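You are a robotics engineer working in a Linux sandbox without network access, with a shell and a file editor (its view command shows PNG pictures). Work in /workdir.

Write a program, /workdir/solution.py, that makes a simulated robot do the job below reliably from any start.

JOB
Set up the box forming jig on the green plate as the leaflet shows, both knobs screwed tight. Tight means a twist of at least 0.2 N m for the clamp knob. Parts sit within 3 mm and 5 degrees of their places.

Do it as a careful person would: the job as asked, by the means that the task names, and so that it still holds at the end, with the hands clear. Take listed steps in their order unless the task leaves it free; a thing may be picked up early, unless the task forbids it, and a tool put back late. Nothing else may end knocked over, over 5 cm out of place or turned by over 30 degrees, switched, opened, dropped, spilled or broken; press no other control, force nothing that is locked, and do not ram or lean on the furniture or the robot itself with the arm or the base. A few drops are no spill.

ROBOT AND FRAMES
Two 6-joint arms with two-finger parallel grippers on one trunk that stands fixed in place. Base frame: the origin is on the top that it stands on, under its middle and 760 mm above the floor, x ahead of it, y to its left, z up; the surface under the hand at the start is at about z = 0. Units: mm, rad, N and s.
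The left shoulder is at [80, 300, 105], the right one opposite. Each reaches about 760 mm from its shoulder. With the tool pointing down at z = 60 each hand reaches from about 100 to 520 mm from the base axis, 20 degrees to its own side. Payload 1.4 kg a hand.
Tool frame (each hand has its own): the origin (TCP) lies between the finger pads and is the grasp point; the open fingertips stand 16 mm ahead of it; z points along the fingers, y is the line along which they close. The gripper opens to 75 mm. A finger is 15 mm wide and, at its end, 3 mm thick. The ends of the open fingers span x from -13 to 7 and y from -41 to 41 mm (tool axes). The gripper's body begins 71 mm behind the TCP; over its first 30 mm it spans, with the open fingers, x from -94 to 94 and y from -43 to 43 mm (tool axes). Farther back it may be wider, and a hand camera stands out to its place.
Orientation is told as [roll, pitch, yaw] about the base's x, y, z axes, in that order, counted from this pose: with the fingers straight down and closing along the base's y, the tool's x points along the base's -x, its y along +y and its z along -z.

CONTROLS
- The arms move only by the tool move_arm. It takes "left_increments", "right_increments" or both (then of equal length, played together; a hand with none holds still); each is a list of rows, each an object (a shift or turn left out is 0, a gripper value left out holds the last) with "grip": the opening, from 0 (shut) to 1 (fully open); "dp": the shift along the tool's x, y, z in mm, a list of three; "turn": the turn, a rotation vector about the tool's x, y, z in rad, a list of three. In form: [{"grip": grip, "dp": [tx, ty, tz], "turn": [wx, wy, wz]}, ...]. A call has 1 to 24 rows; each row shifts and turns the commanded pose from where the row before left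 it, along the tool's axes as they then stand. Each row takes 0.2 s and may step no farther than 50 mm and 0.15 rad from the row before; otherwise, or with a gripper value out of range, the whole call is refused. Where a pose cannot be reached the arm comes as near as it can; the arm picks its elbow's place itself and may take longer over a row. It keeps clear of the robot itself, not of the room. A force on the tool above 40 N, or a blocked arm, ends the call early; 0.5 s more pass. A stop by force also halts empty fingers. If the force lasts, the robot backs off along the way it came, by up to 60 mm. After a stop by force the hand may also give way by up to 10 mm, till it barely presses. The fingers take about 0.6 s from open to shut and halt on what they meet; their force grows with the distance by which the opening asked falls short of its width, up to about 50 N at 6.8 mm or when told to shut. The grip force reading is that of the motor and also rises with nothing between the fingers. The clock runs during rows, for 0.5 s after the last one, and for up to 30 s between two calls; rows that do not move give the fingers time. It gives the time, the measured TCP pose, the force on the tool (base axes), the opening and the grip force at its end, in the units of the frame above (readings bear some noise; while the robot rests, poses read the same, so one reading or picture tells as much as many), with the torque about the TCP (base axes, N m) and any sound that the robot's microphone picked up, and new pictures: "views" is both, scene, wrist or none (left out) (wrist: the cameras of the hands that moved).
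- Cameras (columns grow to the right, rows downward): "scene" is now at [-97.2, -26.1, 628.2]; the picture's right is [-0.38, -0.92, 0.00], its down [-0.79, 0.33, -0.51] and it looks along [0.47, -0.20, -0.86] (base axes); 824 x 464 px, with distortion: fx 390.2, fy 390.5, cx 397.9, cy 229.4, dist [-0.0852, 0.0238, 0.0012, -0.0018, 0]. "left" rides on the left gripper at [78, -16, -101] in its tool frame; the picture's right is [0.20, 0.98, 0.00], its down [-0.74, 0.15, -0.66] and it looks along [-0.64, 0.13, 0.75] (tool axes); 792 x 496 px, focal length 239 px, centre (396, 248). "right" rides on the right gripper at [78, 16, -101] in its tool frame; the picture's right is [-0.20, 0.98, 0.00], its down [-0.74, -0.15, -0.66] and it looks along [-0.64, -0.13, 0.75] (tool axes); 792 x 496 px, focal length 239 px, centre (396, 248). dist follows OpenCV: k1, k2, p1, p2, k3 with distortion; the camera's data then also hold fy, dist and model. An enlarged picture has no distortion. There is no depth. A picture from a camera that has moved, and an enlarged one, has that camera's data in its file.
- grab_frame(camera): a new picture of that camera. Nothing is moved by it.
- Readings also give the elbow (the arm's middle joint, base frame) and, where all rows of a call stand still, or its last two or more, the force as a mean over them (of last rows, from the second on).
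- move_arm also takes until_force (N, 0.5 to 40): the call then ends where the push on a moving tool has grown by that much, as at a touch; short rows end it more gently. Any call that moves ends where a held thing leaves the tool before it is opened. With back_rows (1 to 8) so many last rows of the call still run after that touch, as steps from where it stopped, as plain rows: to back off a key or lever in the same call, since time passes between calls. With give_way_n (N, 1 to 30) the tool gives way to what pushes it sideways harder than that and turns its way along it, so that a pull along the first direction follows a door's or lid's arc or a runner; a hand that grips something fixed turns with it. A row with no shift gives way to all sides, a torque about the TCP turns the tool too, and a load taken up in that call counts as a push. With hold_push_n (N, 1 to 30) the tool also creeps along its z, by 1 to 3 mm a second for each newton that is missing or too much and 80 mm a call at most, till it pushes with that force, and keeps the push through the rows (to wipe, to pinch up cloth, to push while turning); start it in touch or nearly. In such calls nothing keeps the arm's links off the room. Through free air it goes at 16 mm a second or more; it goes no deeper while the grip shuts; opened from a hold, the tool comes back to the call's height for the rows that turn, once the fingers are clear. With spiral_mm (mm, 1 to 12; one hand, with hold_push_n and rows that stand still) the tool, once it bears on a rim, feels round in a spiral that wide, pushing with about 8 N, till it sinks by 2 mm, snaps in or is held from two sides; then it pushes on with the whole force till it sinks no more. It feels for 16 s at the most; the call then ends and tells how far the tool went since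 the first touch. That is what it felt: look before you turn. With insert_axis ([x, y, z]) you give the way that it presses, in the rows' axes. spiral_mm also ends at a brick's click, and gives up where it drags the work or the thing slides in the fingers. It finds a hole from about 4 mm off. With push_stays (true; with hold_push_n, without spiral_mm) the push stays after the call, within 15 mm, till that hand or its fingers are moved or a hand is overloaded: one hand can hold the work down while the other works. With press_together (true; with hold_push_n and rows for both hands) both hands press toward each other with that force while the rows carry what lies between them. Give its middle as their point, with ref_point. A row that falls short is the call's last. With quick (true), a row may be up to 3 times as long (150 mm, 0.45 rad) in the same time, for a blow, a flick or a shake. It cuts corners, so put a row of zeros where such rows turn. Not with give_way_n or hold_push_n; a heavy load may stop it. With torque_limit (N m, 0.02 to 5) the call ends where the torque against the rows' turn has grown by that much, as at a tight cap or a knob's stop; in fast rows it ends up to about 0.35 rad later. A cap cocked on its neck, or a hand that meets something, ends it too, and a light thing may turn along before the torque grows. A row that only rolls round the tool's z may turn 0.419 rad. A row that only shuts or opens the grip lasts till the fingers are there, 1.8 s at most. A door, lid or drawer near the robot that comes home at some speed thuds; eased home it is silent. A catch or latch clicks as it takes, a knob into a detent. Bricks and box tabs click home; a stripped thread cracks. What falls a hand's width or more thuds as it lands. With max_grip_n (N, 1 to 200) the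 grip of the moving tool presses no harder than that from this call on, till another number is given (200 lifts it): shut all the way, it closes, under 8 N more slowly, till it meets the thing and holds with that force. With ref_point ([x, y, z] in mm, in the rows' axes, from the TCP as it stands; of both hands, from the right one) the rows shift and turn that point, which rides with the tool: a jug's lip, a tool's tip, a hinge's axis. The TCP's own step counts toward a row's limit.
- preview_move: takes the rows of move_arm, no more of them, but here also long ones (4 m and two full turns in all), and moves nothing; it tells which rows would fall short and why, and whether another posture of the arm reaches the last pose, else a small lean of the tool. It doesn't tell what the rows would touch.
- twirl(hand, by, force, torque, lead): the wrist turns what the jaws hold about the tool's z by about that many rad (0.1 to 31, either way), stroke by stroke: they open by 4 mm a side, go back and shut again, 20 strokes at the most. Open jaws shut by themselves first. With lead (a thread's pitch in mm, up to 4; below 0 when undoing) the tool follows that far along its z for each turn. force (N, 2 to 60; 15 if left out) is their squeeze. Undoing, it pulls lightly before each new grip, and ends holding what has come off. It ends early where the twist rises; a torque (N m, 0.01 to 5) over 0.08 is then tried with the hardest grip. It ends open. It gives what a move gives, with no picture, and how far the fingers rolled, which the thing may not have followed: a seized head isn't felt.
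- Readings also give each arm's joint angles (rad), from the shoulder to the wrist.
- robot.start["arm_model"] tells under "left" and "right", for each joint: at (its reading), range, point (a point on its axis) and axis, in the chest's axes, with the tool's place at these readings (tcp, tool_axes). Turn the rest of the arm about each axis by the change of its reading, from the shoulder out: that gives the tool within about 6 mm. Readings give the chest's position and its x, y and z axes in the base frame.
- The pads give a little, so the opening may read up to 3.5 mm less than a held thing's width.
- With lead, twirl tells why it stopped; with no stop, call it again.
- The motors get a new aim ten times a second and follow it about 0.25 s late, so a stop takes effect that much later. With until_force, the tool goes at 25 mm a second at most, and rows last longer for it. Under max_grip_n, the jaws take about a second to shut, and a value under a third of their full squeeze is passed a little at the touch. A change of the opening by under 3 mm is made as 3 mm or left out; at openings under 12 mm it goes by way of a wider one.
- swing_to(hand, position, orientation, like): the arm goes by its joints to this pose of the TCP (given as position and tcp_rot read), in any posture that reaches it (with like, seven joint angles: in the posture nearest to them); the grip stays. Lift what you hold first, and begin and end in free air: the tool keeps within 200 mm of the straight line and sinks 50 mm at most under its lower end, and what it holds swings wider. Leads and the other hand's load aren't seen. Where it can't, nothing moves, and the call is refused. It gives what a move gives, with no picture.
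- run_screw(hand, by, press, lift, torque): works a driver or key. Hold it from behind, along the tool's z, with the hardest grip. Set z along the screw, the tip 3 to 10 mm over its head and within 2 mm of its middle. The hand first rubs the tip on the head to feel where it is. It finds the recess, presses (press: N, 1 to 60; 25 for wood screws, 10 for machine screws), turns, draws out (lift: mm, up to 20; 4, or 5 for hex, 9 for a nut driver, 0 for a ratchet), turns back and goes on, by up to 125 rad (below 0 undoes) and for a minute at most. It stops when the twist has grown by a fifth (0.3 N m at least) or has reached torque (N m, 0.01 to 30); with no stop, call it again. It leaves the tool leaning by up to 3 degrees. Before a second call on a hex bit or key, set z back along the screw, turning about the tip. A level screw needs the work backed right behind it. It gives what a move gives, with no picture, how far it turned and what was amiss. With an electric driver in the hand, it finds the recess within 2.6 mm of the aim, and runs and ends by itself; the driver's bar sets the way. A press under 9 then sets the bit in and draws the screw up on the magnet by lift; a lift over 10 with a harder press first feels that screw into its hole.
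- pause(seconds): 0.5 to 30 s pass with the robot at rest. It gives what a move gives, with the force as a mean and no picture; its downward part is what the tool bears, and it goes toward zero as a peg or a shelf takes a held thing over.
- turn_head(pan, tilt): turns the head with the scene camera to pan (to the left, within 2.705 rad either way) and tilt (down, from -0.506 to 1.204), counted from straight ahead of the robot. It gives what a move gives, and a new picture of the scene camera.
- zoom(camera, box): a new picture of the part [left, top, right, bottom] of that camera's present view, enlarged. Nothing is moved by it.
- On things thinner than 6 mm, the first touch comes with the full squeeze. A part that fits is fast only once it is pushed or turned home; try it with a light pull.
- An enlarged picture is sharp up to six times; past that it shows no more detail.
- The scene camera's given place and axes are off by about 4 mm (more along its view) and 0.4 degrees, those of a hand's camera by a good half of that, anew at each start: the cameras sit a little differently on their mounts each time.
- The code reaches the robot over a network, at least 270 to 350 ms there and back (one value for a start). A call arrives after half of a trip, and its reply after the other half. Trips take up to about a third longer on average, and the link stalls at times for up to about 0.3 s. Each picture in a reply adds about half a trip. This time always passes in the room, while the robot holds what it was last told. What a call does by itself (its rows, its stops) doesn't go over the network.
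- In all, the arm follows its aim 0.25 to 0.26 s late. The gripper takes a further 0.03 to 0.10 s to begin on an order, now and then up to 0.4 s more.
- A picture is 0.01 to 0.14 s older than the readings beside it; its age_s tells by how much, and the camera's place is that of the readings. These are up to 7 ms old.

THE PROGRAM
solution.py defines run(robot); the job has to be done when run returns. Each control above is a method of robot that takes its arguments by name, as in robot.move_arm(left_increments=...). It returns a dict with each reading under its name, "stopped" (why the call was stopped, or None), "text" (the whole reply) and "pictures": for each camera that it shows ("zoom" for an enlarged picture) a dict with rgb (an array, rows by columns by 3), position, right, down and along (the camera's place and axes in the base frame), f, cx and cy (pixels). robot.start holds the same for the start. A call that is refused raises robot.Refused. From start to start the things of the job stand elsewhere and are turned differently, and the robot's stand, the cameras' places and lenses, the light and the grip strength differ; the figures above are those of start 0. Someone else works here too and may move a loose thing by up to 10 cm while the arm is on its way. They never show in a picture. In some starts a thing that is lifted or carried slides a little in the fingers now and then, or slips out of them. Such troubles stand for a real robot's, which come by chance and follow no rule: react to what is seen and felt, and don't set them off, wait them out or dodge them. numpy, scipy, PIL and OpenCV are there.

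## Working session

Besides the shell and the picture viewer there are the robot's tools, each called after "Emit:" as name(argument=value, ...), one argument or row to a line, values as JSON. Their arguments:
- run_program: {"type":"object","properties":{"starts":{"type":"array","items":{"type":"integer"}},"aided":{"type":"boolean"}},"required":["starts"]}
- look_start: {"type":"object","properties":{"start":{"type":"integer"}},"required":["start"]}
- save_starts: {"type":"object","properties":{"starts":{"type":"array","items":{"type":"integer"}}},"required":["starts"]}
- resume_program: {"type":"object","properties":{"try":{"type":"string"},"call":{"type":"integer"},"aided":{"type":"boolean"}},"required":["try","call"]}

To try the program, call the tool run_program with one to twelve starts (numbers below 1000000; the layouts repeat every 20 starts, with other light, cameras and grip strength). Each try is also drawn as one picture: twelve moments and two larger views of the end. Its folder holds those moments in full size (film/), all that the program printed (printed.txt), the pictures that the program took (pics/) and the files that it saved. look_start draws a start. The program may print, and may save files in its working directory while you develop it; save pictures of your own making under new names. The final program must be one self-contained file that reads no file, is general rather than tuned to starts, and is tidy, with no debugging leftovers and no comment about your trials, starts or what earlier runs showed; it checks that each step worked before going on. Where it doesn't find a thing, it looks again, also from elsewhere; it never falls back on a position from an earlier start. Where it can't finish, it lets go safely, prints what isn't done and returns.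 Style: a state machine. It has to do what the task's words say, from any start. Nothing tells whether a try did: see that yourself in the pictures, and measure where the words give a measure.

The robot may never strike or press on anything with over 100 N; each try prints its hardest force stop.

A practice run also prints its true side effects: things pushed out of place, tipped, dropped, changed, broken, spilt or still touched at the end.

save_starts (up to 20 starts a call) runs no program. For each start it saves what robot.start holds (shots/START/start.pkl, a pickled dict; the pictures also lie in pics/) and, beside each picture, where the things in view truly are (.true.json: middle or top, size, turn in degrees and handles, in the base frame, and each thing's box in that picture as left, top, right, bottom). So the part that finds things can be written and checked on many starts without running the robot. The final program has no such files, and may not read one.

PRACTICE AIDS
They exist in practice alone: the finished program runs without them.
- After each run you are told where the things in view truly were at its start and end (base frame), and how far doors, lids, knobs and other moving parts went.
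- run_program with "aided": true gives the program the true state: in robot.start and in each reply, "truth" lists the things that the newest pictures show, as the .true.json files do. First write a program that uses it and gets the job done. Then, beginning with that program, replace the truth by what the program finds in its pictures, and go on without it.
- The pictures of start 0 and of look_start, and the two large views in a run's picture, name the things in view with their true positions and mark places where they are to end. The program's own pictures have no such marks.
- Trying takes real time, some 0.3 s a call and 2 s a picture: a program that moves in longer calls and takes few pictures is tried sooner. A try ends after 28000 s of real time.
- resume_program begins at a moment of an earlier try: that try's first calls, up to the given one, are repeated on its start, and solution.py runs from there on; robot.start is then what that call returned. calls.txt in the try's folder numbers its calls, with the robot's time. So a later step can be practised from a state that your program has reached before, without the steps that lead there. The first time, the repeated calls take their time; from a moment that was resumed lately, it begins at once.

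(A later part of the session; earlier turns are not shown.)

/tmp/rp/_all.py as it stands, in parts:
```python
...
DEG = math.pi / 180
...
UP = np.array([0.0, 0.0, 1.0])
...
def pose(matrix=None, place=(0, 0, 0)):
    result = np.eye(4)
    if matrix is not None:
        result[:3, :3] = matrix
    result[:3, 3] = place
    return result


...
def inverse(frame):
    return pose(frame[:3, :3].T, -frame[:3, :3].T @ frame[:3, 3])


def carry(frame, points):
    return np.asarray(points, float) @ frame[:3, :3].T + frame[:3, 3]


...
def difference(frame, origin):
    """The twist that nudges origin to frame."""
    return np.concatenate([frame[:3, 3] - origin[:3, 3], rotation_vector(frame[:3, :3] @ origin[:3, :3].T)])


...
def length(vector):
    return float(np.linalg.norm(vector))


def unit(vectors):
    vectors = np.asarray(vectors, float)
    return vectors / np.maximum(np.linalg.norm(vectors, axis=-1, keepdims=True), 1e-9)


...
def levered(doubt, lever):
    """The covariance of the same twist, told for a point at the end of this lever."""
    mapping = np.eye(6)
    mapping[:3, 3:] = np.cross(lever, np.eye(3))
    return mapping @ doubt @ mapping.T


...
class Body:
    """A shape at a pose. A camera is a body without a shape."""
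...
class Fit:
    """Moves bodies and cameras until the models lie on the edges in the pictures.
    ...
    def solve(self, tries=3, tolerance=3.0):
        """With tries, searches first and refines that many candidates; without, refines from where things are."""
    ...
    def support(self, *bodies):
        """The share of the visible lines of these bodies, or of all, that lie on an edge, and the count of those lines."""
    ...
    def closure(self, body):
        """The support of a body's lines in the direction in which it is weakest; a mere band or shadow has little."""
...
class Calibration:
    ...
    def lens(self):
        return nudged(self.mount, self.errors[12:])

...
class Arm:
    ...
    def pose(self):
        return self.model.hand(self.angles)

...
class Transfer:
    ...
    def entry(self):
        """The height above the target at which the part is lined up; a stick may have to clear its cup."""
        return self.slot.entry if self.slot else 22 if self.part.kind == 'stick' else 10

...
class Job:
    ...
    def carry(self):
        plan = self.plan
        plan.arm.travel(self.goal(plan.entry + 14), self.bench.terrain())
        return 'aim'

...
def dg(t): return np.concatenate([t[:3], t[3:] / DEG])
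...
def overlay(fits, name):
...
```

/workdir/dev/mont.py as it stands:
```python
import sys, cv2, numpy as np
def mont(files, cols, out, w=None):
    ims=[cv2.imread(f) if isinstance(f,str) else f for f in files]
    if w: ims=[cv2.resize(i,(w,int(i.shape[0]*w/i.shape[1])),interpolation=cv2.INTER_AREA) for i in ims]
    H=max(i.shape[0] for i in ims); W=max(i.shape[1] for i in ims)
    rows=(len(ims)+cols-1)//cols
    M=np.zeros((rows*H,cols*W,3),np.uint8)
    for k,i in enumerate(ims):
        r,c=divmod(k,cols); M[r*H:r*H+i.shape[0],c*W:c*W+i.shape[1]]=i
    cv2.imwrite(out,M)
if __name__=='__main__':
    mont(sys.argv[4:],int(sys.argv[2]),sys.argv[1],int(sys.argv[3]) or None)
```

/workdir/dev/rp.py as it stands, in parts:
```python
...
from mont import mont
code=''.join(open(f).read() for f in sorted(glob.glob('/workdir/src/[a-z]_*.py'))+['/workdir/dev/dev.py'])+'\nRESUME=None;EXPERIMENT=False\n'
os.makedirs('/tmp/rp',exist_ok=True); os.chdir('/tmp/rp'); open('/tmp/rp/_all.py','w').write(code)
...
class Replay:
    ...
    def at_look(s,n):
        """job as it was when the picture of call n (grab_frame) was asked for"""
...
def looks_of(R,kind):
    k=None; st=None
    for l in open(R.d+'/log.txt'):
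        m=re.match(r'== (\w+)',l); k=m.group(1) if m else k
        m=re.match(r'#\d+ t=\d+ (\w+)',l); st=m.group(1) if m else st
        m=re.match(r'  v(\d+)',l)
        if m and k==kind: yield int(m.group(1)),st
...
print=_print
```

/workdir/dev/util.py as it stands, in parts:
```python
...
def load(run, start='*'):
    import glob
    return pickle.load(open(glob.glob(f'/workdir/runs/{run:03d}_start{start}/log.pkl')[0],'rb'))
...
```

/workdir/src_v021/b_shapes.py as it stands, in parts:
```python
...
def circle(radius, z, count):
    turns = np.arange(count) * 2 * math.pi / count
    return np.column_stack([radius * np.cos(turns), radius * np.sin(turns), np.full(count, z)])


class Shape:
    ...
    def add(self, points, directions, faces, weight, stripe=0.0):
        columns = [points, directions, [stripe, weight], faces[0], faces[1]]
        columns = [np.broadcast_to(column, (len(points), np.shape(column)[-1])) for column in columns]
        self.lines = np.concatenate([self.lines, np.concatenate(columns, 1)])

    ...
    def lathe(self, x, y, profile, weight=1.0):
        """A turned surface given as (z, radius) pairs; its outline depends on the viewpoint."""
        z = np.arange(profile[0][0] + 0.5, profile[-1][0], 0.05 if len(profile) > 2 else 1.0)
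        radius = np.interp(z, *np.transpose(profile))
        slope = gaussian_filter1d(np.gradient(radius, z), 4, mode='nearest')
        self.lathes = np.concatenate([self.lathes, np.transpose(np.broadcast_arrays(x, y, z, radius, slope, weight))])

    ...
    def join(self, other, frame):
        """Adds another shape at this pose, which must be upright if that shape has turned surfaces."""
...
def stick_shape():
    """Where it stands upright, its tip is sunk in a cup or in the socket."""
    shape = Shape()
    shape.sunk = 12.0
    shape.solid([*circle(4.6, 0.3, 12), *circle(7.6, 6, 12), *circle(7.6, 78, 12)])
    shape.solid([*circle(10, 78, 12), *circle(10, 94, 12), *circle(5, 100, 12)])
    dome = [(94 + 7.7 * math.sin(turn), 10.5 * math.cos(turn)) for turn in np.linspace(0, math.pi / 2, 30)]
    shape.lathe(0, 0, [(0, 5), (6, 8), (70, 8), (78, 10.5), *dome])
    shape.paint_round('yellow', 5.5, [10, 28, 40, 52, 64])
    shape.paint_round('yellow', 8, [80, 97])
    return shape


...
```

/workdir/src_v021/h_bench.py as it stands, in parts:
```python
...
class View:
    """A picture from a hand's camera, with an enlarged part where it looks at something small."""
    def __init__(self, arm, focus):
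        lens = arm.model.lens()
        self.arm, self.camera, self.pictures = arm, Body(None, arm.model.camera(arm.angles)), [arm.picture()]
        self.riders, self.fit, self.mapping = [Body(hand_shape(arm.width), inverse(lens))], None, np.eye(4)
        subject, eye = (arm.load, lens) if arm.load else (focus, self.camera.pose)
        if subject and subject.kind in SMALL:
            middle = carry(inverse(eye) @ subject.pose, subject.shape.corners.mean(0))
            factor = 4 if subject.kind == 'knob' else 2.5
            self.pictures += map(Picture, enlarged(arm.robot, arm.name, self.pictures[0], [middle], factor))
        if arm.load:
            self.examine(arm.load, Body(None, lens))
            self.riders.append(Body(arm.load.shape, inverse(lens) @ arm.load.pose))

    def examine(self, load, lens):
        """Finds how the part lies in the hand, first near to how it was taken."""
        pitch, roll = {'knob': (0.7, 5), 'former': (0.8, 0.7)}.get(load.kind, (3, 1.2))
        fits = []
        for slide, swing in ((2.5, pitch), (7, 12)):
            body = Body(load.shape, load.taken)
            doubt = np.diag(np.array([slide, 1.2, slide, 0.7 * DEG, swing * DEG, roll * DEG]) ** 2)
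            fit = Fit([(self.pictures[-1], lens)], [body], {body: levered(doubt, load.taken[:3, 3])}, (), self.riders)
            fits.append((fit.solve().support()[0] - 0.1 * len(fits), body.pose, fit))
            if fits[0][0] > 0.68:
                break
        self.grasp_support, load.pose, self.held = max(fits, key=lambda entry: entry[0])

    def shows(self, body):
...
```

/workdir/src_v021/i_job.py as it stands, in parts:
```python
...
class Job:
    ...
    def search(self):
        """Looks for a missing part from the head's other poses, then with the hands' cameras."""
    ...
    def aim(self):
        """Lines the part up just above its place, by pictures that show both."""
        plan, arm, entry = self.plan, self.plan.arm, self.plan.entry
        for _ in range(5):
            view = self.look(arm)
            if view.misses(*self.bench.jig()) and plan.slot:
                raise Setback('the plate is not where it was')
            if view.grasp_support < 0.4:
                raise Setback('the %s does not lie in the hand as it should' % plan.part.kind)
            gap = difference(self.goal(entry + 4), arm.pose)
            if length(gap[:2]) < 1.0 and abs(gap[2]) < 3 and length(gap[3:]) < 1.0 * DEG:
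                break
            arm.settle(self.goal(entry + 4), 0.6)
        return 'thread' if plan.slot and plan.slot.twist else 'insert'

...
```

View /workdir/out/a.png

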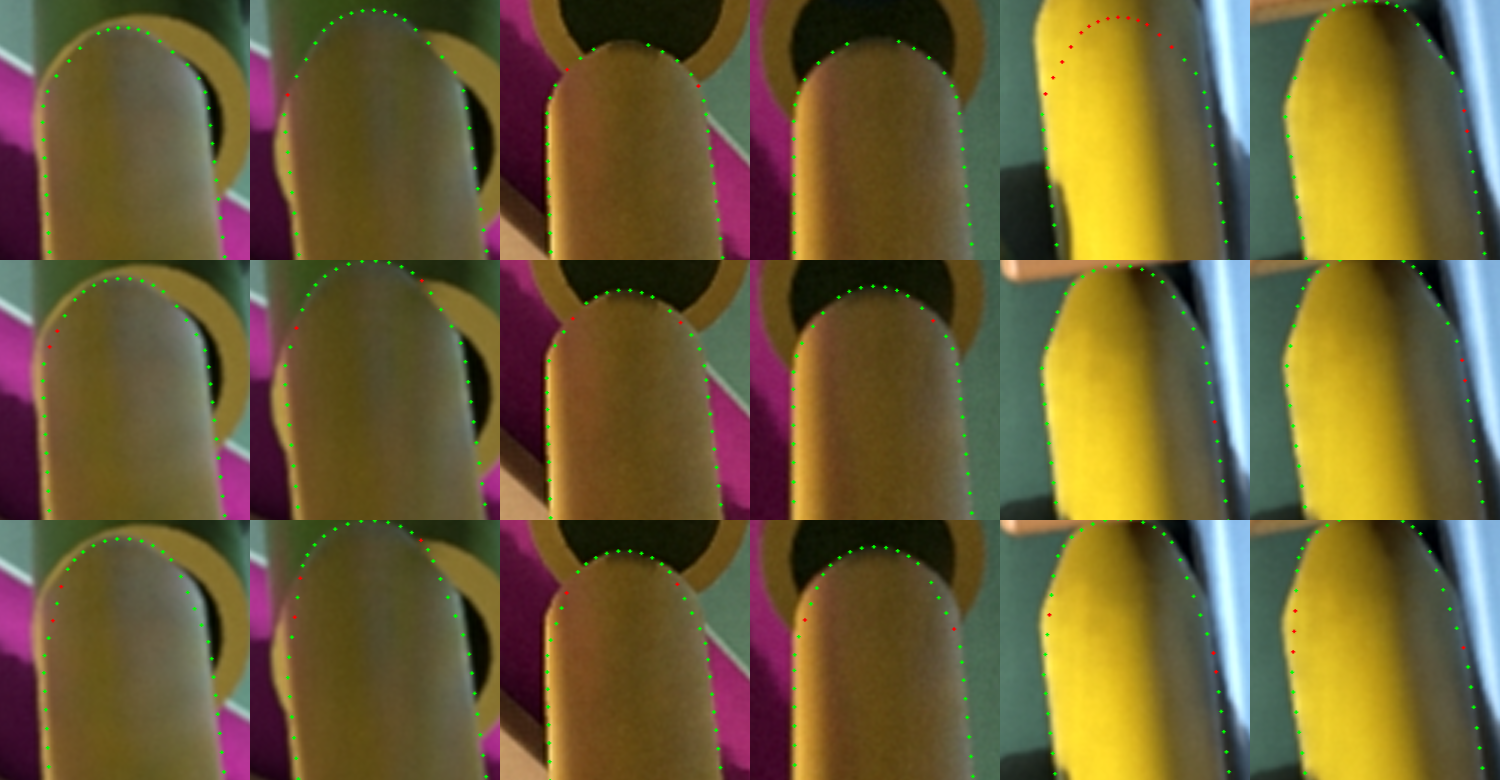

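```bash
cd /workdir; python - <<'E'
import re
def sub(f,a,b):
    s=open(f).read(); assert s.count(a)==1,(f,a,s.count(a)); open(f,'w').write(s.replace(a,b))
sub('src/b_shapes.py',"""    shape.lathe(0, 0, [(0, 5), (6, 8), (70, 8), (78, 10.5), *dome])
""","""    shape.lathe(0, 0, [(0, 5), (6, 8), (70, 8), (78, 10.5), *dome])
    out = circle(1, 0, 32)
    shape.add(5 * out, np.cross(UP, out), (-UP, unit(2 * out - 0.8 * UP)), 2.0)
""")
sub('src/h_bench.py',"""            middle = carry(inverse(eye) @ subject.pose, subject.shape.corners.mean(0))
            factor = 4 if subject.kind == 'knob' else 2.5
""","""            middle = carry(inverse(eye) @ subject.pose, UP * subject.shape.corners[:, 2].max() / 2)
            factor = 4 if subject.kind == 'knob' else 2
""")
E
cat src/f_find.py
cat > /tmp/s3.py <<'E'
exec(open('/workdir/dev/rp.py').read())
for run in sys.argv[1:]:
    R=Replay(run)
    for n,st in looks_of(R,'stick'):
        if st!='aim': continue
        j,a=R.at_look(n); V=View(a,None); load=a.load; lens=Body(None,a.model.lens()); out=[]
        for slide,swing in ((2.5,3),(7,12),(4,20)):
            body=Body(load.shape,load.taken)
            doubt=np.diag(np.array([slide,1.2,slide,0.7*DEG,swing*DEG,1.2*DEG])**2)
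            fit=Fit([(p,lens) for p in V.pictures],[body],{body:levered(doubt,load.taken[:3,3])},(),V.riders[:1]).solve()
            tip=[(s.sure[s.lines[:,2]==0].sum(),(s.lines[:,2]==0).sum()) for s in fit.sights]
            out.append('%.2f sc %4.0f tip %2.0f/%2d %s'%(fit.support()[0],fit.score,*np.sum(tip,0),dg(difference(body.pose@inverse(load.taken),np.eye(4)))[[0,2,4]]))
        print(n,' | '.join('%-42s'%o for o in out))
E
python /tmp/s3.py 021_start78 021_start61 021_start68
```

```text
# ---------------------------------------------------------------- finding things

def resting(turn, height):
    return pose(rotation(np.array(turn) * DEG), [0, 0, height])


# The ways in which each thing can lie on level ground; the first is the right way up.
RESTS = {'plate': [np.eye(4)], 'leaflet': [np.eye(4)], 'former': [np.eye(4)],
         'block': [np.eye(4), resting([0, 90, 0], 22), resting([63.64, -63.64, 0], 12.7)],
         'fence': [np.eye(4), resting([90, 0, 0], 15), resting([0, 90, 0], 58)],
         'knob': [np.eye(4), resting([0, 90, 0], 13.7), resting([180, 0, 0], 20.5)],
         'stick': [np.eye(4), resting([0, 88.4, 0], 7.85)]}
SMALL = ('knob', 'stick')
BENCH = np.array([[60, -680], [560, 480]])


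def nearest_rest(kind, frame):
    """The way of lying that comes nearest to this pose in the slope of the part's axis, and the angle between them."""
    rest = min(RESTS[kind], key=lambda rest: abs(tilt_of(frame) - tilt_of(rest)))
    return rest, abs(tilt_of(frame) - tilt_of(rest))


def doubt_of(kind, frame, *deviations):
    """The covariance of a part's pose; a knob's lobes may stand anywhere round its axis."""
    spin = np.append([0, 0, 0], frame[:3, 2]) * 13 * DEG * (kind == 'knob')
    return spread(*deviations) + np.outer(spin, spin)


class Finder:
    """Looks for things anywhere in a picture: by colour first, then by outline, then by an exact fit."""
    SURE = 0.57
    LIKELY = {'plate': 0.37, 'leaflet': 0.33, 'block': 0.4, 'fence': 0.5, 'knob': 0.37, 'former': 0.45, 'stick': 0.42}
    DOUBTS = {'plate': (10, 0.1, 0.02, 2), 'leaflet': (8, 3, 1, 2)}

    def __init__(self, picture, camera):
        self.picture, self.camera = picture, camera
        self.colours, self.known = picture.colours().copy(), []
        self.random = np.random.default_rng(1)

    def explain(self, body, covers=False):
        """Leaves a body's own colours out of the search, or all that it covers above the height of a part."""
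        self.known.append(body)
        spots = body.shape.spots
        for planes, _, _, points in body.shape.solids:
            own = spots[(spots[:, :3] @ planes[:, :3].T + planes[:, 3]).max(1) < 1.5, 6]
            if covers and len(own):
                points = np.maximum(points, [-np.inf, -np.inf, 22])
            local = carry(inverse(self.camera.pose) @ body.pose, points)
            if local[:, 2].max() > 20:
                pixels = np.clip(self.picture.project(local[local[:, 2] > 10]), -2e4, 2e4)
                hull = cv2.convexHull(np.round(pixels / 2).astype(np.int32))
                for layer in range(len(COLOURS)) if covers else np.unique(own).astype(int):
                    cv2.fillConvexPoly(self.colours[layer], hull, 0)

    def cells(self, local):
        cells = (self.picture.project(local) / 2 + 0.5).astype(int)
        return np.clip(cells[..., 1], 0, self.colours.shape[1] - 1), np.clip(cells[..., 0], 0, self.colours.shape[2] - 1)

    def tint(self, shape, frames):
        """How well the spots of colour that face the camera match the picture, for each pose."""
        local = inverse(self.camera.pose) @ frames
        turn = np.swapaxes(local[:, :3, :3], 1, 2)
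        points = shape.spots[:, :3] @ turn + local[:, None, :3, 3]
        facing = np.clip(-((shape.spots[:, 3:6] @ turn) * unit(points)).sum(2), 0, 0.5)
        facing *= 0.3 + np.maximum(frames[:, 2, :3] @ shape.spots[:, 3:6].T, 0)
        match = self.colours[(shape.spots[:, 6].astype(int),) + self.cells(points)]
        return (match * facing).sum(1) / (facing.sum(1) + 1e-6)

    def halo(self, shape, frames):
        """How much of the shape's main colour lies just outside it, for each pose."""
        local = inverse(self.camera.pose) @ frames
        points = shape.outermost @ np.swapaxes(local[:, :3, :3], 1, 2) + local[:, None, :3, 3]
        ways = circle(1, 0, 14)
        outermost = (self.picture.project(points) @ ways[:, :2].T).argmax(1)
        around = np.take_along_axis(points, outermost[..., None], 1) + 6 * ways
        return self.colours[(shape.colour(),) + self.cells(around)].mean(1)

    def looks(self, shape, frames):
        batches = np.array_split(frames, len(frames) // 300 + 1)
        return np.concatenate([self.tint(shape, batch) * (1 - 0.7 * self.halo(shape, batch)) for batch in batches])

    def outline(self, shape, frames, blur):
        """How well the lines that face the camera lie on edges, for each pose."""
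        if not len(shape.lines):
            return np.ones(len(frames))
        lines = shape.lines[::len(shape.lines) // 110 + 1]
        local = inverse(self.camera.pose) @ frames
        turn = np.swapaxes(local[:, :3, :3], 1, 2)
        points = lines[:, :3] @ turn + local[:, None, :3, 3]
        facing = np.minimum(*(((lines[:, i:i + 3] @ turn) * points).sum(2) for i in (8, 11))) < 0
        way = self.picture.project(points + lines[:, 3:6] @ turn) - self.picture.project(points)
        bins = np.round(np.arctan2(way[..., 0], -way[..., 1]) / (math.pi / 8)).astype(int) % 8
        apart = self.picture.edge_distances(2)[(bins,) + self.cells(points)] / 2 * points[..., 2] / self.picture.f
        weight = facing * lines[:, 7]
        return (weight / (1 + (apart / blur) ** 2)).sum(1) / (weight.sum(1) + 1e-6)

    def guesses(self, shape, rest, ground, lean, count=20000):
        """Random poses that put a spot of the shape on a pixel of its colour."""
        colour = shape.colour()
        spots = carry(rest, shape.spots[shape.spots[:, 6] == colour, :3]) + UP * ground
        rows, columns = np.nonzero(self.colours[colour] > 0.5)
        rays = self.picture.rays(np.column_stack([columns, rows]) * 2) @ self.camera.pose[:3, :3].T
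        eye = self.camera.pose[:3, 3]
        places = eye[:2] + rays[:, :2] * (spots[:, 2].mean() - eye[2]) / np.minimum(rays[:, 2:], -1e-3)
        rays = rays[np.all((places > BENCH[0]) & (places < BENCH[1]), 1)]
        if not len(rays):
            return np.zeros((0, 4, 4))
        rays, spots = (table[self.random.integers(len(table), size=count)] for table in (rays, spots))
        yaws, leans = self.random.uniform(-math.pi, math.pi, count), self.random.normal(0, lean, (2, count))
        frames = spins(0, leans[0]) @ spins(1, leans[1]) @ spins(2, yaws)
        frames[:, :3, 3] = eye + rays * (spots[:, 2:] - eye[2]) / rays[:, 2:] \
            - np.einsum('nij,nj->ni', frames[:, :3, :3], spots - UP * ground)
        return frames @ rest

    def candidates(self, shape, rest, ground, lean, rocks, keep):
        """The best few poses near this way of lying. A thing that rocks may hang over an edge."""
        frames = self.guesses(shape, rest, ground, lean * rocks)
        frames = frames[np.argsort(-self.looks(shape, frames))[:5000]]
        size, middle = np.ptp(shape.corners, axis=0).max() / 2, np.append(shape.corners.mean(0), 1)

        def merit(poses, blur):
            leaning = 1 - poses[:, 2, :3] @ rest[2, :3]
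            outlines = [self.outline(shape, batch, blur) for batch in np.array_split(poses, len(poses) // 300 + 1)]
            return self.looks(shape, poses) * np.concatenate(outlines) * (1 - 0.8 * leaning)

        def leaders(poses, merits, count):
            chosen = []
            while len(chosen) < count and merits.max(initial=0) > 0.05:
                chosen.append(merits.argmax())
                near = np.linalg.norm((poses - poses[chosen[-1]]) @ middle, axis=1) < 0.4 * size
                alike = (poses[:, :3, :3] * poses[chosen[-1], :3, :3]).sum((1, 2)) > 2.5
                merits = np.where(near & alike, 0, merits)
            return poses[chosen]

        step = 2 + size / 10
        best = leaders(frames, merit(frames, step), 50)
        if not len(best):
            return best
        for _ in range(9):
            turn = min(step / size, 0.3)
            jitter = self.random.standard_normal((len(best), 30, 5)) * [step, step, turn * rocks, turn * rocks, turn]
            jitter *= np.linspace(0, 1.2, 30)[:, None]
            moves = spins(0, jitter[..., 2]) @ spins(1, jitter[..., 3]) @ spins(2, jitter[..., 4])
            centres = (best @ middle)[:, None, :3]
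            moves[..., :3, 3] = centres + jitter[..., :3] * [1, 1, 0] - (moves[..., :3, :3] @ centres[..., None])[..., 0]
            frames, step = moves @ best[:, None], max(0.75 * step, 1.0)
            merits = merit(frames.reshape(-1, 4, 4), step + 1).reshape(len(best), -1)
            best = frames[np.arange(len(best)), merits.argmax(1)]
        return leaders(best, merits.max(1), keep)

    def afloat(self, shape, frame, ground):
        """The pose moved along the line of sight until the shape no longer lies in what is under it."""
        way = unit(self.camera.pose[:3, 3] - frame[:3, 3])
        frames = np.array([pose(None, way * distance) @ frame for distance in range(0, 70, 3)])
        return frames[np.argmax(ground.gap(frames, shape.points(), 0) > -6)]

    def quality(self, kind, body, fit):
        """How sure a fit is. A small part's outline allows more than one tilt, so a level one counts for more."""
        odd = min(nearest_rest(kind, body.pose)[1] / (20 * DEG), 1) if kind in SMALL else 0
        seen, looks = fit.support(body)[1], self.looks(body.shape, body.pose[None])[0]
        return fit.closure(body) * seen / (seen + 6) * math.sqrt(looks) * (1 - 0.2 * odd)

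    def find(self, kind, count, shape=None, ground=None, ghosts=()):
        """The poses of up to count things of this kind, the surest first.

        Loose things come with their ground. Ghosts are places where a part was thought to be, but was not.
        """
        shape, loose, fits, chosen = shape or SHAPES[kind], ground is not None, [], []
        attempts = [(rest, lean * DEG) for leans in ((0, 11), (16,)) for rest in RESTS[kind] for lean in leans]
        for number, (rest, lean) in enumerate(attempts, 1):
            rocks = loose and (lean > 0 or kind not in SMALL)
            for frame in self.candidates(shape, rest, 6 * loose, lean, rocks, 3 * (count - len(chosen)) + 2):
                body = Body(shape, self.afloat(shape, frame, ground) if loose else frame)
                doubt = doubt_of(kind, frame, *self.DOUBTS.get(kind, (3, 4, 5, 8) if rocks else (3, 1 if kind == 'stick' else 4, 0.3, 8)))
                fit = Fit([(self.picture, self.camera)], [body], {body: doubt}, self.known).solve(2 if loose else 5)
                fits.append((body, fit))
            while fits and len(chosen) < count:
                qualities = [self.quality(kind, body, fit) - 0.08 * sum(length(body.pose[:3, 3] - ghost) < 20 for ghost in ghosts)
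                             for body, fit in fits]
                if max(qualities) < (self.SURE if number < len(attempts) else self.LIKELY[kind]):
                    break
                chosen.append(fits.pop(int(np.argmax(qualities)))[0])
                chosen[-1].quality = max(qualities)
                self.explain(chosen[-1])
            if len(chosen) == count:
                break
        self.qualities = [body.quality for body in chosen]
        self.rejected = sorted(self.quality(kind, *entry) for entry in fits)[-1:]
        return [body.pose for body in chosen]
491 0.76 sc   78 tip 13/18 [-2.6  2.2  9.5]    | 0.77 sc   93 tip 13/18 [-4.   3.8 10.7]    | 0.76 sc   96 tip 13/18 [-3.7  3.4 10.6]   
495 0.77 sc   81 tip 14/18 [-2.9  2.7  9.9]    | 0.78 sc   95 tip 14/18 [-4.4  4.3 10.8]    | 0.77 sc   98 tip 14/18 [-3.8  3.6 10.5]   
503 0.76 sc   73 tip 14/18 [-3.6  2.6 13. ]    | 0.77 sc   97 tip 14/18 [-5.3  4.5 14. ]    | 0.76 sc   98 tip 14/18 [-4.9  4.2 13.8]   
509 0.76 sc   71 tip 13/18 [-3.5  2.8 12.7]    | 0.76 sc   96 tip 13/18 [-4.9  4.2 13.7]    | 0.77 sc   99 tip 13/18 [-4.8  4.  13.7]   
516 0.61 sc   52 tip  0/14 [-0.4 -1.   7.8]    | 0.69 sc   87 tip 15/20 [-4.1 11.8 19.2]    | 0.71 sc   94 tip 15/20 [-4.7  9.8 19.9]   
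523 0.66 sc   56 tip 15/18 [ 2.4  7.  14.3]    | 0.71 sc   92 tip 16/20 [-5.   9.9 20.1]    | 0.70 sc   92 tip 15/18 [-3.5  9.2 19. ]   
527 0.60 sc   48 tip  0/14 [-0.6 -0.9  9.4]    | 0.70 sc   91 tip 15/18 [-0.7  9.3 16.6]    | 0.70 sc   93 tip 15/18 [-0.7  9.3 16.6]   
531 0.60 sc   50 tip  0/16 [-0.7 -0.8  9.6]    | 0.69 sc   87 tip 14/18 [-1.3 10.4 17. ]    | 0.69 sc   90 tip 14/18 [-1.   9.9 16.8]   
538 0.58 sc   42 tip  0/16 [-0.5 -1.5 10. ]    | 0.63 sc   76 tip 15/18 [ 2.  11.4 17.6]    | 0.64 sc   73 tip  7/11 [-5.  12.3 29.2]   
543 0.59 sc   44 tip  0/14 [-0.2 -1.8  9.3]    | 0.69 sc   93 tip 16/20 [-1.1  9.5 20.4]    | 0.59 sc   65 tip  0/18 [-3.6  1.  17.7]   
551 0.43 sc   21 tip  0/14 [ 1.2 -2.9  4.5]    | 0.72 sc   82 tip  8/11 [-5.5  9.3 33.1]    | 0.71 sc   82 tip  8/11 [-4.3  8.4 31.9]   
559 0.49 sc   29 tip  0/14 [ 0.1 -2.4  7.1]    | 0.58 sc   65 tip  8/11 [ 5.  16.5 31.2]    | 0.73 sc   91 tip 11/13 [-6.3  9.7 34. ]   
563 0.48 sc   30 tip  0/14 [ 0.4 -2.5  4.8]    | 0.61 sc   68 tip  8/11 [-1.  17.9 37.2]    | 0.72 sc   90 tip  9/11 [-3.9  9.  31.6]   
567 0.50 sc   29 tip  0/14 [-0.  -2.3  7.9]    | 0.58 sc   61 tip  8/11 [ 0.4 16.4 35.8]    | 0.73 sc   93 tip 11/13 [-5.1  9.4 32.8]   
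576 0.45 sc   22 tip  0/14 [ 0.3 -2.   5.7]    | 0.52 sc   38 tip 10/13 [ 5.4 24.4 52.3]    | 0.67 sc   58 tip  0/16 [-7.   2.9 37.1]   
581 0.44 sc   17 tip  0/14 [ 0.3 -2.1  4.8]    | 0.58 sc   60 tip  8/11 [ 6.9 12.7 37.7]    | 0.59 sc   71 tip  8/11 [ 6.6 13.5 38. ]   
585 0.46 sc   19 tip  0/14 [-0.2 -1.9  7.4]    | 0.71 sc   71 tip  0/12 [-9.2  5.3 42. ]    | 0.62 sc   70 tip  9/11 [ 1.2  7.7 34.8]   
589 0.46 sc   23 tip  0/14 [ 0.3 -1.6  5.9]    | 0.69 sc   74 tip 10/12 [-2.8  6.5 38.9]    | 0.70 sc   64 tip 10/12 [-4.1  4.7 40.2]   
593 0.42 sc   14 tip  0/14 [ 1.5 -2.7  5.4]    | 0.61 sc   59 tip 10/13 [-2.4  8.2 38. ]    | 0.59 sc   55 tip  0/15 [-4.   0.4 26.4]   
629 0.77 sc   90 tip  8/12 [-3.9  5.1  7.8]    | 0.78 sc  106 tip  8/12 [-6.2  7.3 10.2]    | 0.78 sc  104 tip  8/12 [-5.6  6.9  9.5]   
635 0.79 sc   95 tip 10/12 [-4.1  5.   7.7]    | 0.80 sc  111 tip 10/12 [-6.4  7.3 10.2]    | 0.80 sc  110 tip 10/12 [-5.8  6.6  9.5]   
642 0.78 sc   85 tip 10/12 [-3.7  4.3 12. ]    | 0.79 sc  109 tip 10/13 [-6.6  7.4 15.5]    | 0.79 sc  109 tip 10/12 [-6.1  6.8 14.9]   
647 0.71 sc   79 tip 10/12 [-0.8  6.7  9. ]    | 0.79 sc  111 tip 11/13 [-6.8  8.3 15.9]    | 0.79 sc  112 tip 11/13 [-6.1  7.3 15.1]   
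655 0.73 sc   71 tip  2/12 [-3.8  4.6 14.2]    | 0.79 sc  110 tip 11/13 [-6.6  7.5 21.1]    | 0.78 sc  109 tip 11/13 [-5.9  6.6 20.1]   
660 0.72 sc   76 tip  2/12 [-3.5  4.1 11.8]    | 0.78 sc  108 tip 10/13 [-6.5  6.9 21.1]    | 0.78 sc  109 tip 10/13 [-6.   6.3 20.3]   
672 0.72 sc   79 tip  1/12 [-4.   4.3 10.4]    | 0.80 sc  112 tip 11/13 [-6.9  7.3 17.7]    | 0.80 sc  111 tip 11/13 [-6.4  6.8 17. ]   
678 0.70 sc   79 tip  0/12 [-3.5  3.8  8.2]    | 0.79 sc  109 tip 11/13 [-7.1  7.5 17.8]    | 0.79 sc  109 tip 11/13 [-6.5  6.9 17.1]   
686 0.66 sc   66 tip 10/12 [ 1.2  0.4 12.8]    | 0.78 sc  107 tip 10/13 [-6.7  7.1 23.1]    | 0.78 sc  108 tip 10/13 [-6.3  6.2 22.4]   
694 0.68 sc   69 tip  0/12 [-2.7  2.3 11.7]    | 0.77 sc  104 tip 11/13 [-5.2  4.6 21.1]    | 0.77 sc  107 tip 11/13 [-5.   4.5 20.7]   
699 0.67 sc   65 tip  0/12 [-3.1  2.7 12.4]    | 0.79 sc  109 tip 11/13 [-6.5  6.4 22.7]    | 0.79 sc  110 tip 11/13 [-5.8  5.6 21.6]   
703 0.67 sc   66 tip  0/12 [-3.   2.6 12.4]    | 0.75 sc  103 tip 11/13 [-7.1 10.3 24. ]    | 0.78 sc  110 tip 11/13 [-5.6  5.4 21.5]   
711 0.67 sc   66 tip  0/12 [-2.9  2.6 12.4]    | 0.76 sc  102 tip 11/13 [-6.1  8.1 22.5]    | 0.78 sc  109 tip 11/13 [-5.4  5.2 21.4]   
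465 0.74 sc   78 tip 10/12 [-0.8  1.   1.1]    | 0.76 sc   85 tip 12/14 [-3.3  3.7  2.3]    | 0.75 sc   86 tip 12/14 [-2.6  3.   2. ]   
471 0.74 sc   75 tip  8/10 [ 0.4 -0.3  0.4]    | 0.76 sc   85 tip 12/14 [-1.6  1.9  1.5]    | 0.72 sc   83 tip 12/14 [-4.5  4.6  7. ]   
450 0.81 sc   92 tip  9/10 [ 1.6 -1.7 -0.3]    | 0.81 sc   94 tip  9/10 [ 1.7 -1.8 -0.3]    | 0.82 sc   96 tip  9/10 [ 1.5 -1.6 -0.2]   
457 0.83 sc   95 tip  9/10 [ 0.9 -0.9  0.1]    | 0.83 sc   99 tip  9/10 [ 0.9 -0.9  0.1]    | 0.83 sc   98 tip  9/10 [ 0.7 -0.7  0.2]   
```

```bash
cd /workdir; python - <<'E'
def sub(f,a,b):
    s=open(f).read(); assert s.count(a)==1,(f,a,s.count(a)); open(f,'w').write(s.replace(a,b))
sub('src/h_bench.py',"""        pitch, roll = {'knob': (0.7, 5), 'former': (0.8, 0.7)}.get(load.kind, (3, 1.2))
        fits = []
        for slide, swing in ((2.5, pitch), (7, 12)):
            body = Body(load.shape, load.taken)
            doubt = np.diag(np.array([slide, 1.2, slide, 0.7 * DEG, swing * DEG, roll * DEG]) ** 2)
            fit = Fit([(self.pictures[-1], lens)], [body], {body: levered(doubt, load.taken[:3, 3])}, (), self.riders)
            fits.append((fit.solve().support()[0] - 0.1 * len(fits), body.pose, fit))
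            if fits[0][0] > 0.68:
                break
        self.grasp_support, load.pose, self.held = max(fits, key=lambda entry: entry[0])
""","""        pitch, roll = {'knob': (0.7, 5), 'former': (0.8, 0.7), 'stick': (6, 1.2)}.get(load.kind, (3, 1.2))
        fits = []
        for slide, swing, tries in ((2.5, pitch, 3), (6, max(12, 3 * pitch), 6)):
            body = Body(load.shape, load.taken)
            doubt = np.diag(np.array([slide, 1.2, slide, 0.7 * DEG, swing * DEG, roll * DEG]) ** 2)
            fit = Fit([(self.pictures[-1], lens)], [body], {body: levered(doubt, load.taken[:3, 3])}, (), self.riders)
            fits.append((fit.solve(tries).closure(body) - 0.1 * len(fits), fit))
            if fits[0][0] > 0.65:
                break
        self.grasp = max(fits, key=lambda entry: entry[0])[1]
        load.pose = self.grasp.bodies[0].pose
""")
sub('src/i_job.py',"if view.grasp_support < 0.4:","if view.grasp.support()[0] < 0.4:")
s=open('dev/dev.py').read().replace('V.held','V.grasp'); open('dev/dev.py','w').write(s)
E
cat > /tmp/s4.py <<'E'
exec(open('/workdir/dev/rp.py').read())
for run in sys.argv[1:]:
    R=Replay(run); L=open(R.d+'/log.txt').read()
    for kind in ('block','fence','knob','former','stick'):
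      rows=[]
      for n,st in looks_of(R,kind):
        if st!='aim': continue
        old=re.search(r'  v%d .*held (\S+)/\d+ slip \[(.*?)\]'%n,L)
        j,a=R.at_look(n); V=View(a,None); load=a.load
        new=dg(difference(load.pose@inverse(load.taken),np.eye(4))); o=np.array(old.group(2).split(),float); b=V.grasp.bodies[0]
        rows.append((V.grasp.support()[0],V.grasp.closure(b)))
        if np.abs(new-o).max()>0.6 or (kind=='stick' and run.endswith('78')): print(run[4:],kind,n,'old',old.group(1),o[[0,2,4]],'new %.2f c%.2f'%rows[-1],new[[0,2,4]])
      print('   ',kind,np.round(100*np.array(rows).min(0)),np.round(100*np.array(rows).mean(0)))
E
python /tmp/s4.py 021_start78 > /tmp/o1.txt & python /tmp/s4.py 021_start61 021_start76 021_start92 020_start72 > /tmp/o2.txt; wait; cat /tmp/o1.txt /tmp/o2.txt
```

```text
start78 block 81 old 0.80 [ 0.8 -0.7  0.5] new 0.80 c0.79 [ 0.8 -0.1  0.5]
    block [71. 69.] [79. 78.]
start78 fence 132 old 0.74 [-0.7 -1.6  0.4] new 0.73 c0.66 [-0.5 -0.4  0.4]
    fence [68. 63.] [70. 65.]
start78 knob 317 old 0.81 [ 1.1 -0.3  0.2] new 0.81 c0.78 [ 0.9 -1.1  0.2]
start78 knob 322 old 0.79 [ 1.3 -0.4  0.3] new 0.80 c0.77 [ 1.  -1.3  0.2]
    knob [58. 48.] [70. 65.]
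    former [72. 59.] [72. 59.]
start78 stick 491 old 0.77 [-0.7  0.5  5. ] new 0.77 c0.67 [-2.6  4.   9.3]
start78 stick 495 old 0.74 [-0.5  0.3  4.8] new 0.81 c0.79 [-2.6  2.2  9.8]
start78 stick 503 old 0.75 [-0.3 -0.4  5.7] new 0.80 c0.78 [-4.3  3.3 13.4]
start78 stick 509 old 0.74 [-0.4 -0.3  5.9] new 0.76 c0.66 [-2.2  5.6 11.4]
start78 stick 516 old 0.74 [-0.2 -1.4  8.5] new 0.67 c0.56 [-1.3  6.5 18.4]
start78 stick 523 old 0.73 [-0.3 -1.7  9.3] new 0.81 c0.79 [-5.6  3.3 21.4]
start78 stick 527 old 0.72 [-0.4 -1.8 10.5] new 0.80 c0.75 [-5.8  3.9 21.5]
start78 stick 531 old 0.72 [-0.5 -1.7 10.6] new 0.71 c0.59 [-1.6  5.2 17.8]
start78 stick 538 old 0.69 [-0.2 -2.3 10.8] new 0.73 c0.66 [-1.2  7.3 20.6]
start78 stick 543 old 0.69 [-0.4 -2.  11.7] new 0.74 c0.69 [-1.2  7.6 20.6]
start78 stick 551 old 0.73 [-2.5  5.9 30. ] new 0.72 c0.37 [-3.6  6.9 31. ]
start78 stick 559 old 0.74 [-5.   7.6 32.7] new 0.47 c0.25 [-1.1 -1.6 11.2]
start78 stick 563 old 0.70 [-3.2  7.2 30.8] new 0.47 c0.27 [-1.2 -1.6 12.7]
start78 stick 567 old 0.73 [-3.9  7.  31.8] new 0.46 c0.25 [-1.2 -1.7 11.9]
start78 stick 576 old 0.64 [-1.7  5.6 38.6] new 0.41 c0.20 [-1.  -1.1 11.7]
start78 stick 581 old 0.68 [-4.3  5.5 40.3] new 0.62 c0.35 [ 4.  12.  40.8]
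start78 stick 585 old 0.60 [-4.4  0.4 27.1] new 0.43 c0.23 [-1.2 -0.9  8.8]
start78 stick 589 old 0.46 [ 0.3 -1.1  2.7] new 0.64 c0.42 [-4.5 -0.4 30.8]
start78 stick 593 old 0.59 [ 0.7  1.2 27.1] new 0.73 c0.66 [-4.4  0.3 29.3]
start78 stick 629 old 0.80 [-1.9  3.4  1.7] new 0.79 c0.63 [-2.2  3.6  2.5]
start78 stick 635 old 0.78 [-1.9  2.9  1.1] new 0.81 c0.70 [-4.2  5.   5.6]
start78 stick 642 old 0.80 [-1.8  2.6  5.5] new 0.82 c0.67 [-2.7  3.2  7. ]
start78 stick 647 old 0.80 [-2.2  2.5  5.7] new 0.81 c0.71 [-3.   3.2  6.6]
start78 stick 655 old 0.76 [-2.   1.4  9.4] new 0.80 c0.64 [-3.3  2.9 12. ]
start78 stick 660 old 0.75 [-0.7  1.3  8.9] new 0.79 c0.64 [-2.6  2.7 11.6]
start78 stick 672 old 0.77 [-2.5  1.9  7. ] new 0.80 c0.59 [-3.7  3.   9.1]
start78 stick 678 old 0.78 [-2.2  1.9  6.8] new 0.81 c0.60 [-3.2  3.   8.8]
start78 stick 686 old 0.83 [-7.   6.9 20. ] new 0.81 c0.71 [-3.9  2.7 14.5]
start78 stick 694 old 0.75 [-0.7  0.2  9.6] new 0.80 c0.69 [-2.7  2.  13.1]
start78 stick 699 old 0.75 [-1.4  0.8 10.6] new 0.80 c0.72 [-3.2  2.4 13.9]
start78 stick 703 old 0.74 [-1.3  0.8 10.5] new 0.80 c0.67 [-3.1  2.4 13.8]
start78 stick 711 old 0.84 [-7.5  7.2 20.3] new 0.78 c0.63 [-3.2  2.5 13.9]
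    stick [41. 20.] [72. 58.]
start61 block 87 old 0.78 [-0.2 -1.5 -0.3] new 0.78 c0.74 [ 0.4 -0.4 -0.2]
start61 block 91 old 0.79 [-0.  -1.2 -0.2] new 0.79 c0.75 [ 0.4 -0.3 -0.1]
    block [77. 73.] [78. 75.]
    fence [81. 79.] [82. 81.]
start61 knob 191 old 0.66 [ 0.2 -0.7 -0. ] new 0.66 c0.55 [ 0.3 -1.   0. ]
    knob [66. 55.] [68. 61.]
    former [80. 77.] [80. 78.]
    stick [76. 73.] [77. 74.]
start76 block 30 old 0.81 [0.3 0.7 0.2] new 0.81 c0.79 [1.2 0.9 0.2]
start76 block 35 old 0.80 [0.2 0.7 0.2] new 0.80 c0.77 [1.3 0.8 0.2]
start76 block 78 old 0.80 [ 1.1  0.4 -0.5] new 0.81 c0.78 [-0.4  0.9 -0.4]
start76 block 108 old 0.84 [-1.4 -1.8  0.6] new 0.84 c0.83 [-0.7 -2.6  0.5]
    block [79. 76.] [81. 79.]
    fence [72. 70.] [76. 74.]
    knob [64. 56.] [66. 59.]
    former [80. 78.] [80. 78.]
    stick [85. 83.] [85. 84.]
start92 block 30 old 0.75 [ 0.  -0.4  0.4] new 0.75 c0.70 [ 0.7 -0.2  0.5]
start92 block 34 old 0.76 [-0.2 -0.4  0.3] new 0.75 c0.70 [ 0.7 -0.2  0.4]
    block [74. 70.] [78. 75.]
start92 fence 153 old 0.68 [0.  0.5 0.6] new 0.68 c0.65 [-0.  -0.7  0.6]
    fence [68. 65.] [72. 69.]
    knob [66. 58.] [68. 60.]
    former [75. 70.] [78. 76.]
    stick [82. 80.] [82. 81.]
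start72 block 95 old 0.80 [-0.8 -1.5  0.8] new 0.80 c0.79 [-0.8 -0.4  0.8]
start72 block 99 old 0.80 [-0.9 -1.9  0.9] new 0.80 c0.79 [-0.8 -0.3  0.9]
    block [77. 71.] [79. 76.]
start72 fence 145 old 0.82 [-0.2 -1.6  0. ] new 0.82 c0.80 [-0.3 -0.5  0. ]
start72 fence 147 old 0.74 [-0.1 -1.7  0.2] new 0.74 c0.68 [-0.2 -0.5  0.1]
start72 fence 319 old 0.74 [-0.7 -0.1  0. ] new 0.73 c0.71 [-0.5  1.1  0. ]
    fence [73. 68.] [75. 73.]
start72 knob 349 old 0.67 [-0.8  1.6  0.2] new 0.68 c0.59 [-1.   0.9  0.2]
    knob [64. 54.] [67. 56.]
    former [79. 78.] [80. 78.]
    stick [81. 80.] [82. 80.]
```

```bash
cd /workdir; python - <<'E'
def sub(f,a,b):
    s=open(f).read(); assert s.count(a)==1,(f,a,s.count(a)); open(f,'w').write(s.replace(a,b))
sub('src/h_bench.py',"for slide, swing, tries in ((2.5, pitch, 3), (6, max(12, 3 * pitch), 6)):","for slide, swing in ((2.5, pitch), (6, max(12, 3 * pitch))):")
sub('src/h_bench.py',"fit.solve(tries).closure(body)","fit.solve(6).closure(body)")
sub('src/h_bench.py',"""        load.pose = self.grasp.bodies[0].pose
""","""        load.pose = self.grasp.bodies[0].pose
        if length(difference(load.pose, load.taken)[3:]) > 8 * DEG and self.grasp.closure(self.grasp.bodies[0]) > 0.6:
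            load.taken = load.pose
""")
E
cat > /tmp/s5.py <<'E'
exec(open('/workdir/dev/rp.py').read())
R=Replay('021_start78'); taken=None
for n,st in looks_of(R,'stick'):
    if st=='grip': taken=None
    if st!='aim': continue
    j,a=R.at_look(n); load=a.load; t0=load.taken
    if taken is not None: load.taken=taken
    V=View(a,None); taken=load.taken
    print(n,'%.2f c%.2f'%(V.grasp.support()[0],V.grasp.closure(V.grasp.bodies[0])),dg(difference(load.pose@inverse(t0),np.eye(4)))[[0,2,4]], 'tip',load.pose[:3,3])
    if n in(491,509,516,531,629,647): overlay([V.grasp],'/workdir/out/t%d'%n)
mont([cv2.resize(cv2.imread('/workdir/out/t%d.jpg'%n)[:,600:1000],None,fx=1,fy=1) for n in (491,509,516,531)],4,'/workdir/out/a.png')
E
python /tmp/s5.py
```

```text
491 0.77 c0.67 [-2.6  4.   9.3] tip [33.7  1.  89.9]
495 0.81 c0.80 [-4.   3.6 10.7] tip [34.4  1.1 88.6]
503 0.80 c0.78 [-4.8  3.9 13.7] tip [38.   0.3 86.7]
509 0.81 c0.77 [-4.6  3.8 13.5] tip [37.9  0.3 86.7]
516 0.80 c0.76 [-6.1  3.9 21.8] tip [48.   0.2 79.8]
523 0.80 c0.75 [-6.5  4.1 22.2] tip [48.   0.3 79.7]
527 0.80 c0.74 [-6.6  4.1 22.2] tip [48.   0.3 79.7]
531 0.79 c0.73 [-6.7  4.3 22.3] tip [48.   0.4 79.8]
538 0.81 c0.78 [-6.8  4.  26. ] tip [52.6  0.1 75.8]
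543 0.81 c0.76 [-6.9  4.  26. ] tip [52.6  0.1 75.8]
551 0.79 c0.69 [-6.4  2.4 30.4] tip [58.5 -0.6 69.4]
559 0.81 c0.78 [-8.4  4.4 36.4] tip [63.1 -0.  64.3]
563 0.81 c0.77 [-9.1  5.1 36.8] tip [62.8 -0.  64.6]
567 0.80 c0.72 [-9.1  5.1 37.1] tip [63.1  0.  64.1]
576 0.81 c0.72 [-7.7  2.9 40.4] tip [67.8 -0.5 57.6]
581 0.80 c0.65 [-9.1  4.8 42.8] tip [68.7 -0.4 56.3]
585 0.82 c0.66 [-9.1  4.8 42.9] tip [68.7 -0.4 56.2]
589 0.84 c0.72 [-8.2  3.4 41.7] tip [68.5 -0.1 56.4]
593 0.82 c0.78 [-8.1  3.6 43.5] tip [70.3 -0.2 54.1]
629 0.79 c0.64 [-2.1  3.5  2. ] tip [61.3  0.7 70.3]
635 0.81 c0.70 [-4.2  5.   5.6] tip [63.2  1.  67.7]
642 0.80 c0.63 [-2.6  3.2  6.7] tip [66.  -0.6 64.5]
647 0.81 c0.71 [-3.   3.2  6.6] tip [65.5 -0.7 64.8]
655 0.80 c0.64 [-3.3  2.9 12. ] tip [70.7 -0.6 57.7]
660 0.83 c0.71 [-5.4  5.7 15.7] tip [72.  -0.4 55.5]
672 0.82 c0.64 [-5.3  4.5 11.5] tip [68.3 -0.2 59.9]
678 0.81 c0.59 [-5.3  4.6 12. ] tip [68.8 -0.2 59.4]
686 0.83 c0.70 [-5.6  4.5 17.3] tip [73.2 -0.5 52.2]
694 0.83 c0.71 [-4.4  3.5 16.1] tip [73.4 -0.5 52.8]
699 0.82 c0.70 [-5.1  4.7 17.3] tip [73.7 -0.5 52.4]
703 0.82 c0.71 [-4.9  3.9 16.6] tip [73.3 -0.4 52.6]
711 0.82 c0.69 [-5.2  4.7 17.3] tip [73.6 -0.4 52.4]
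```

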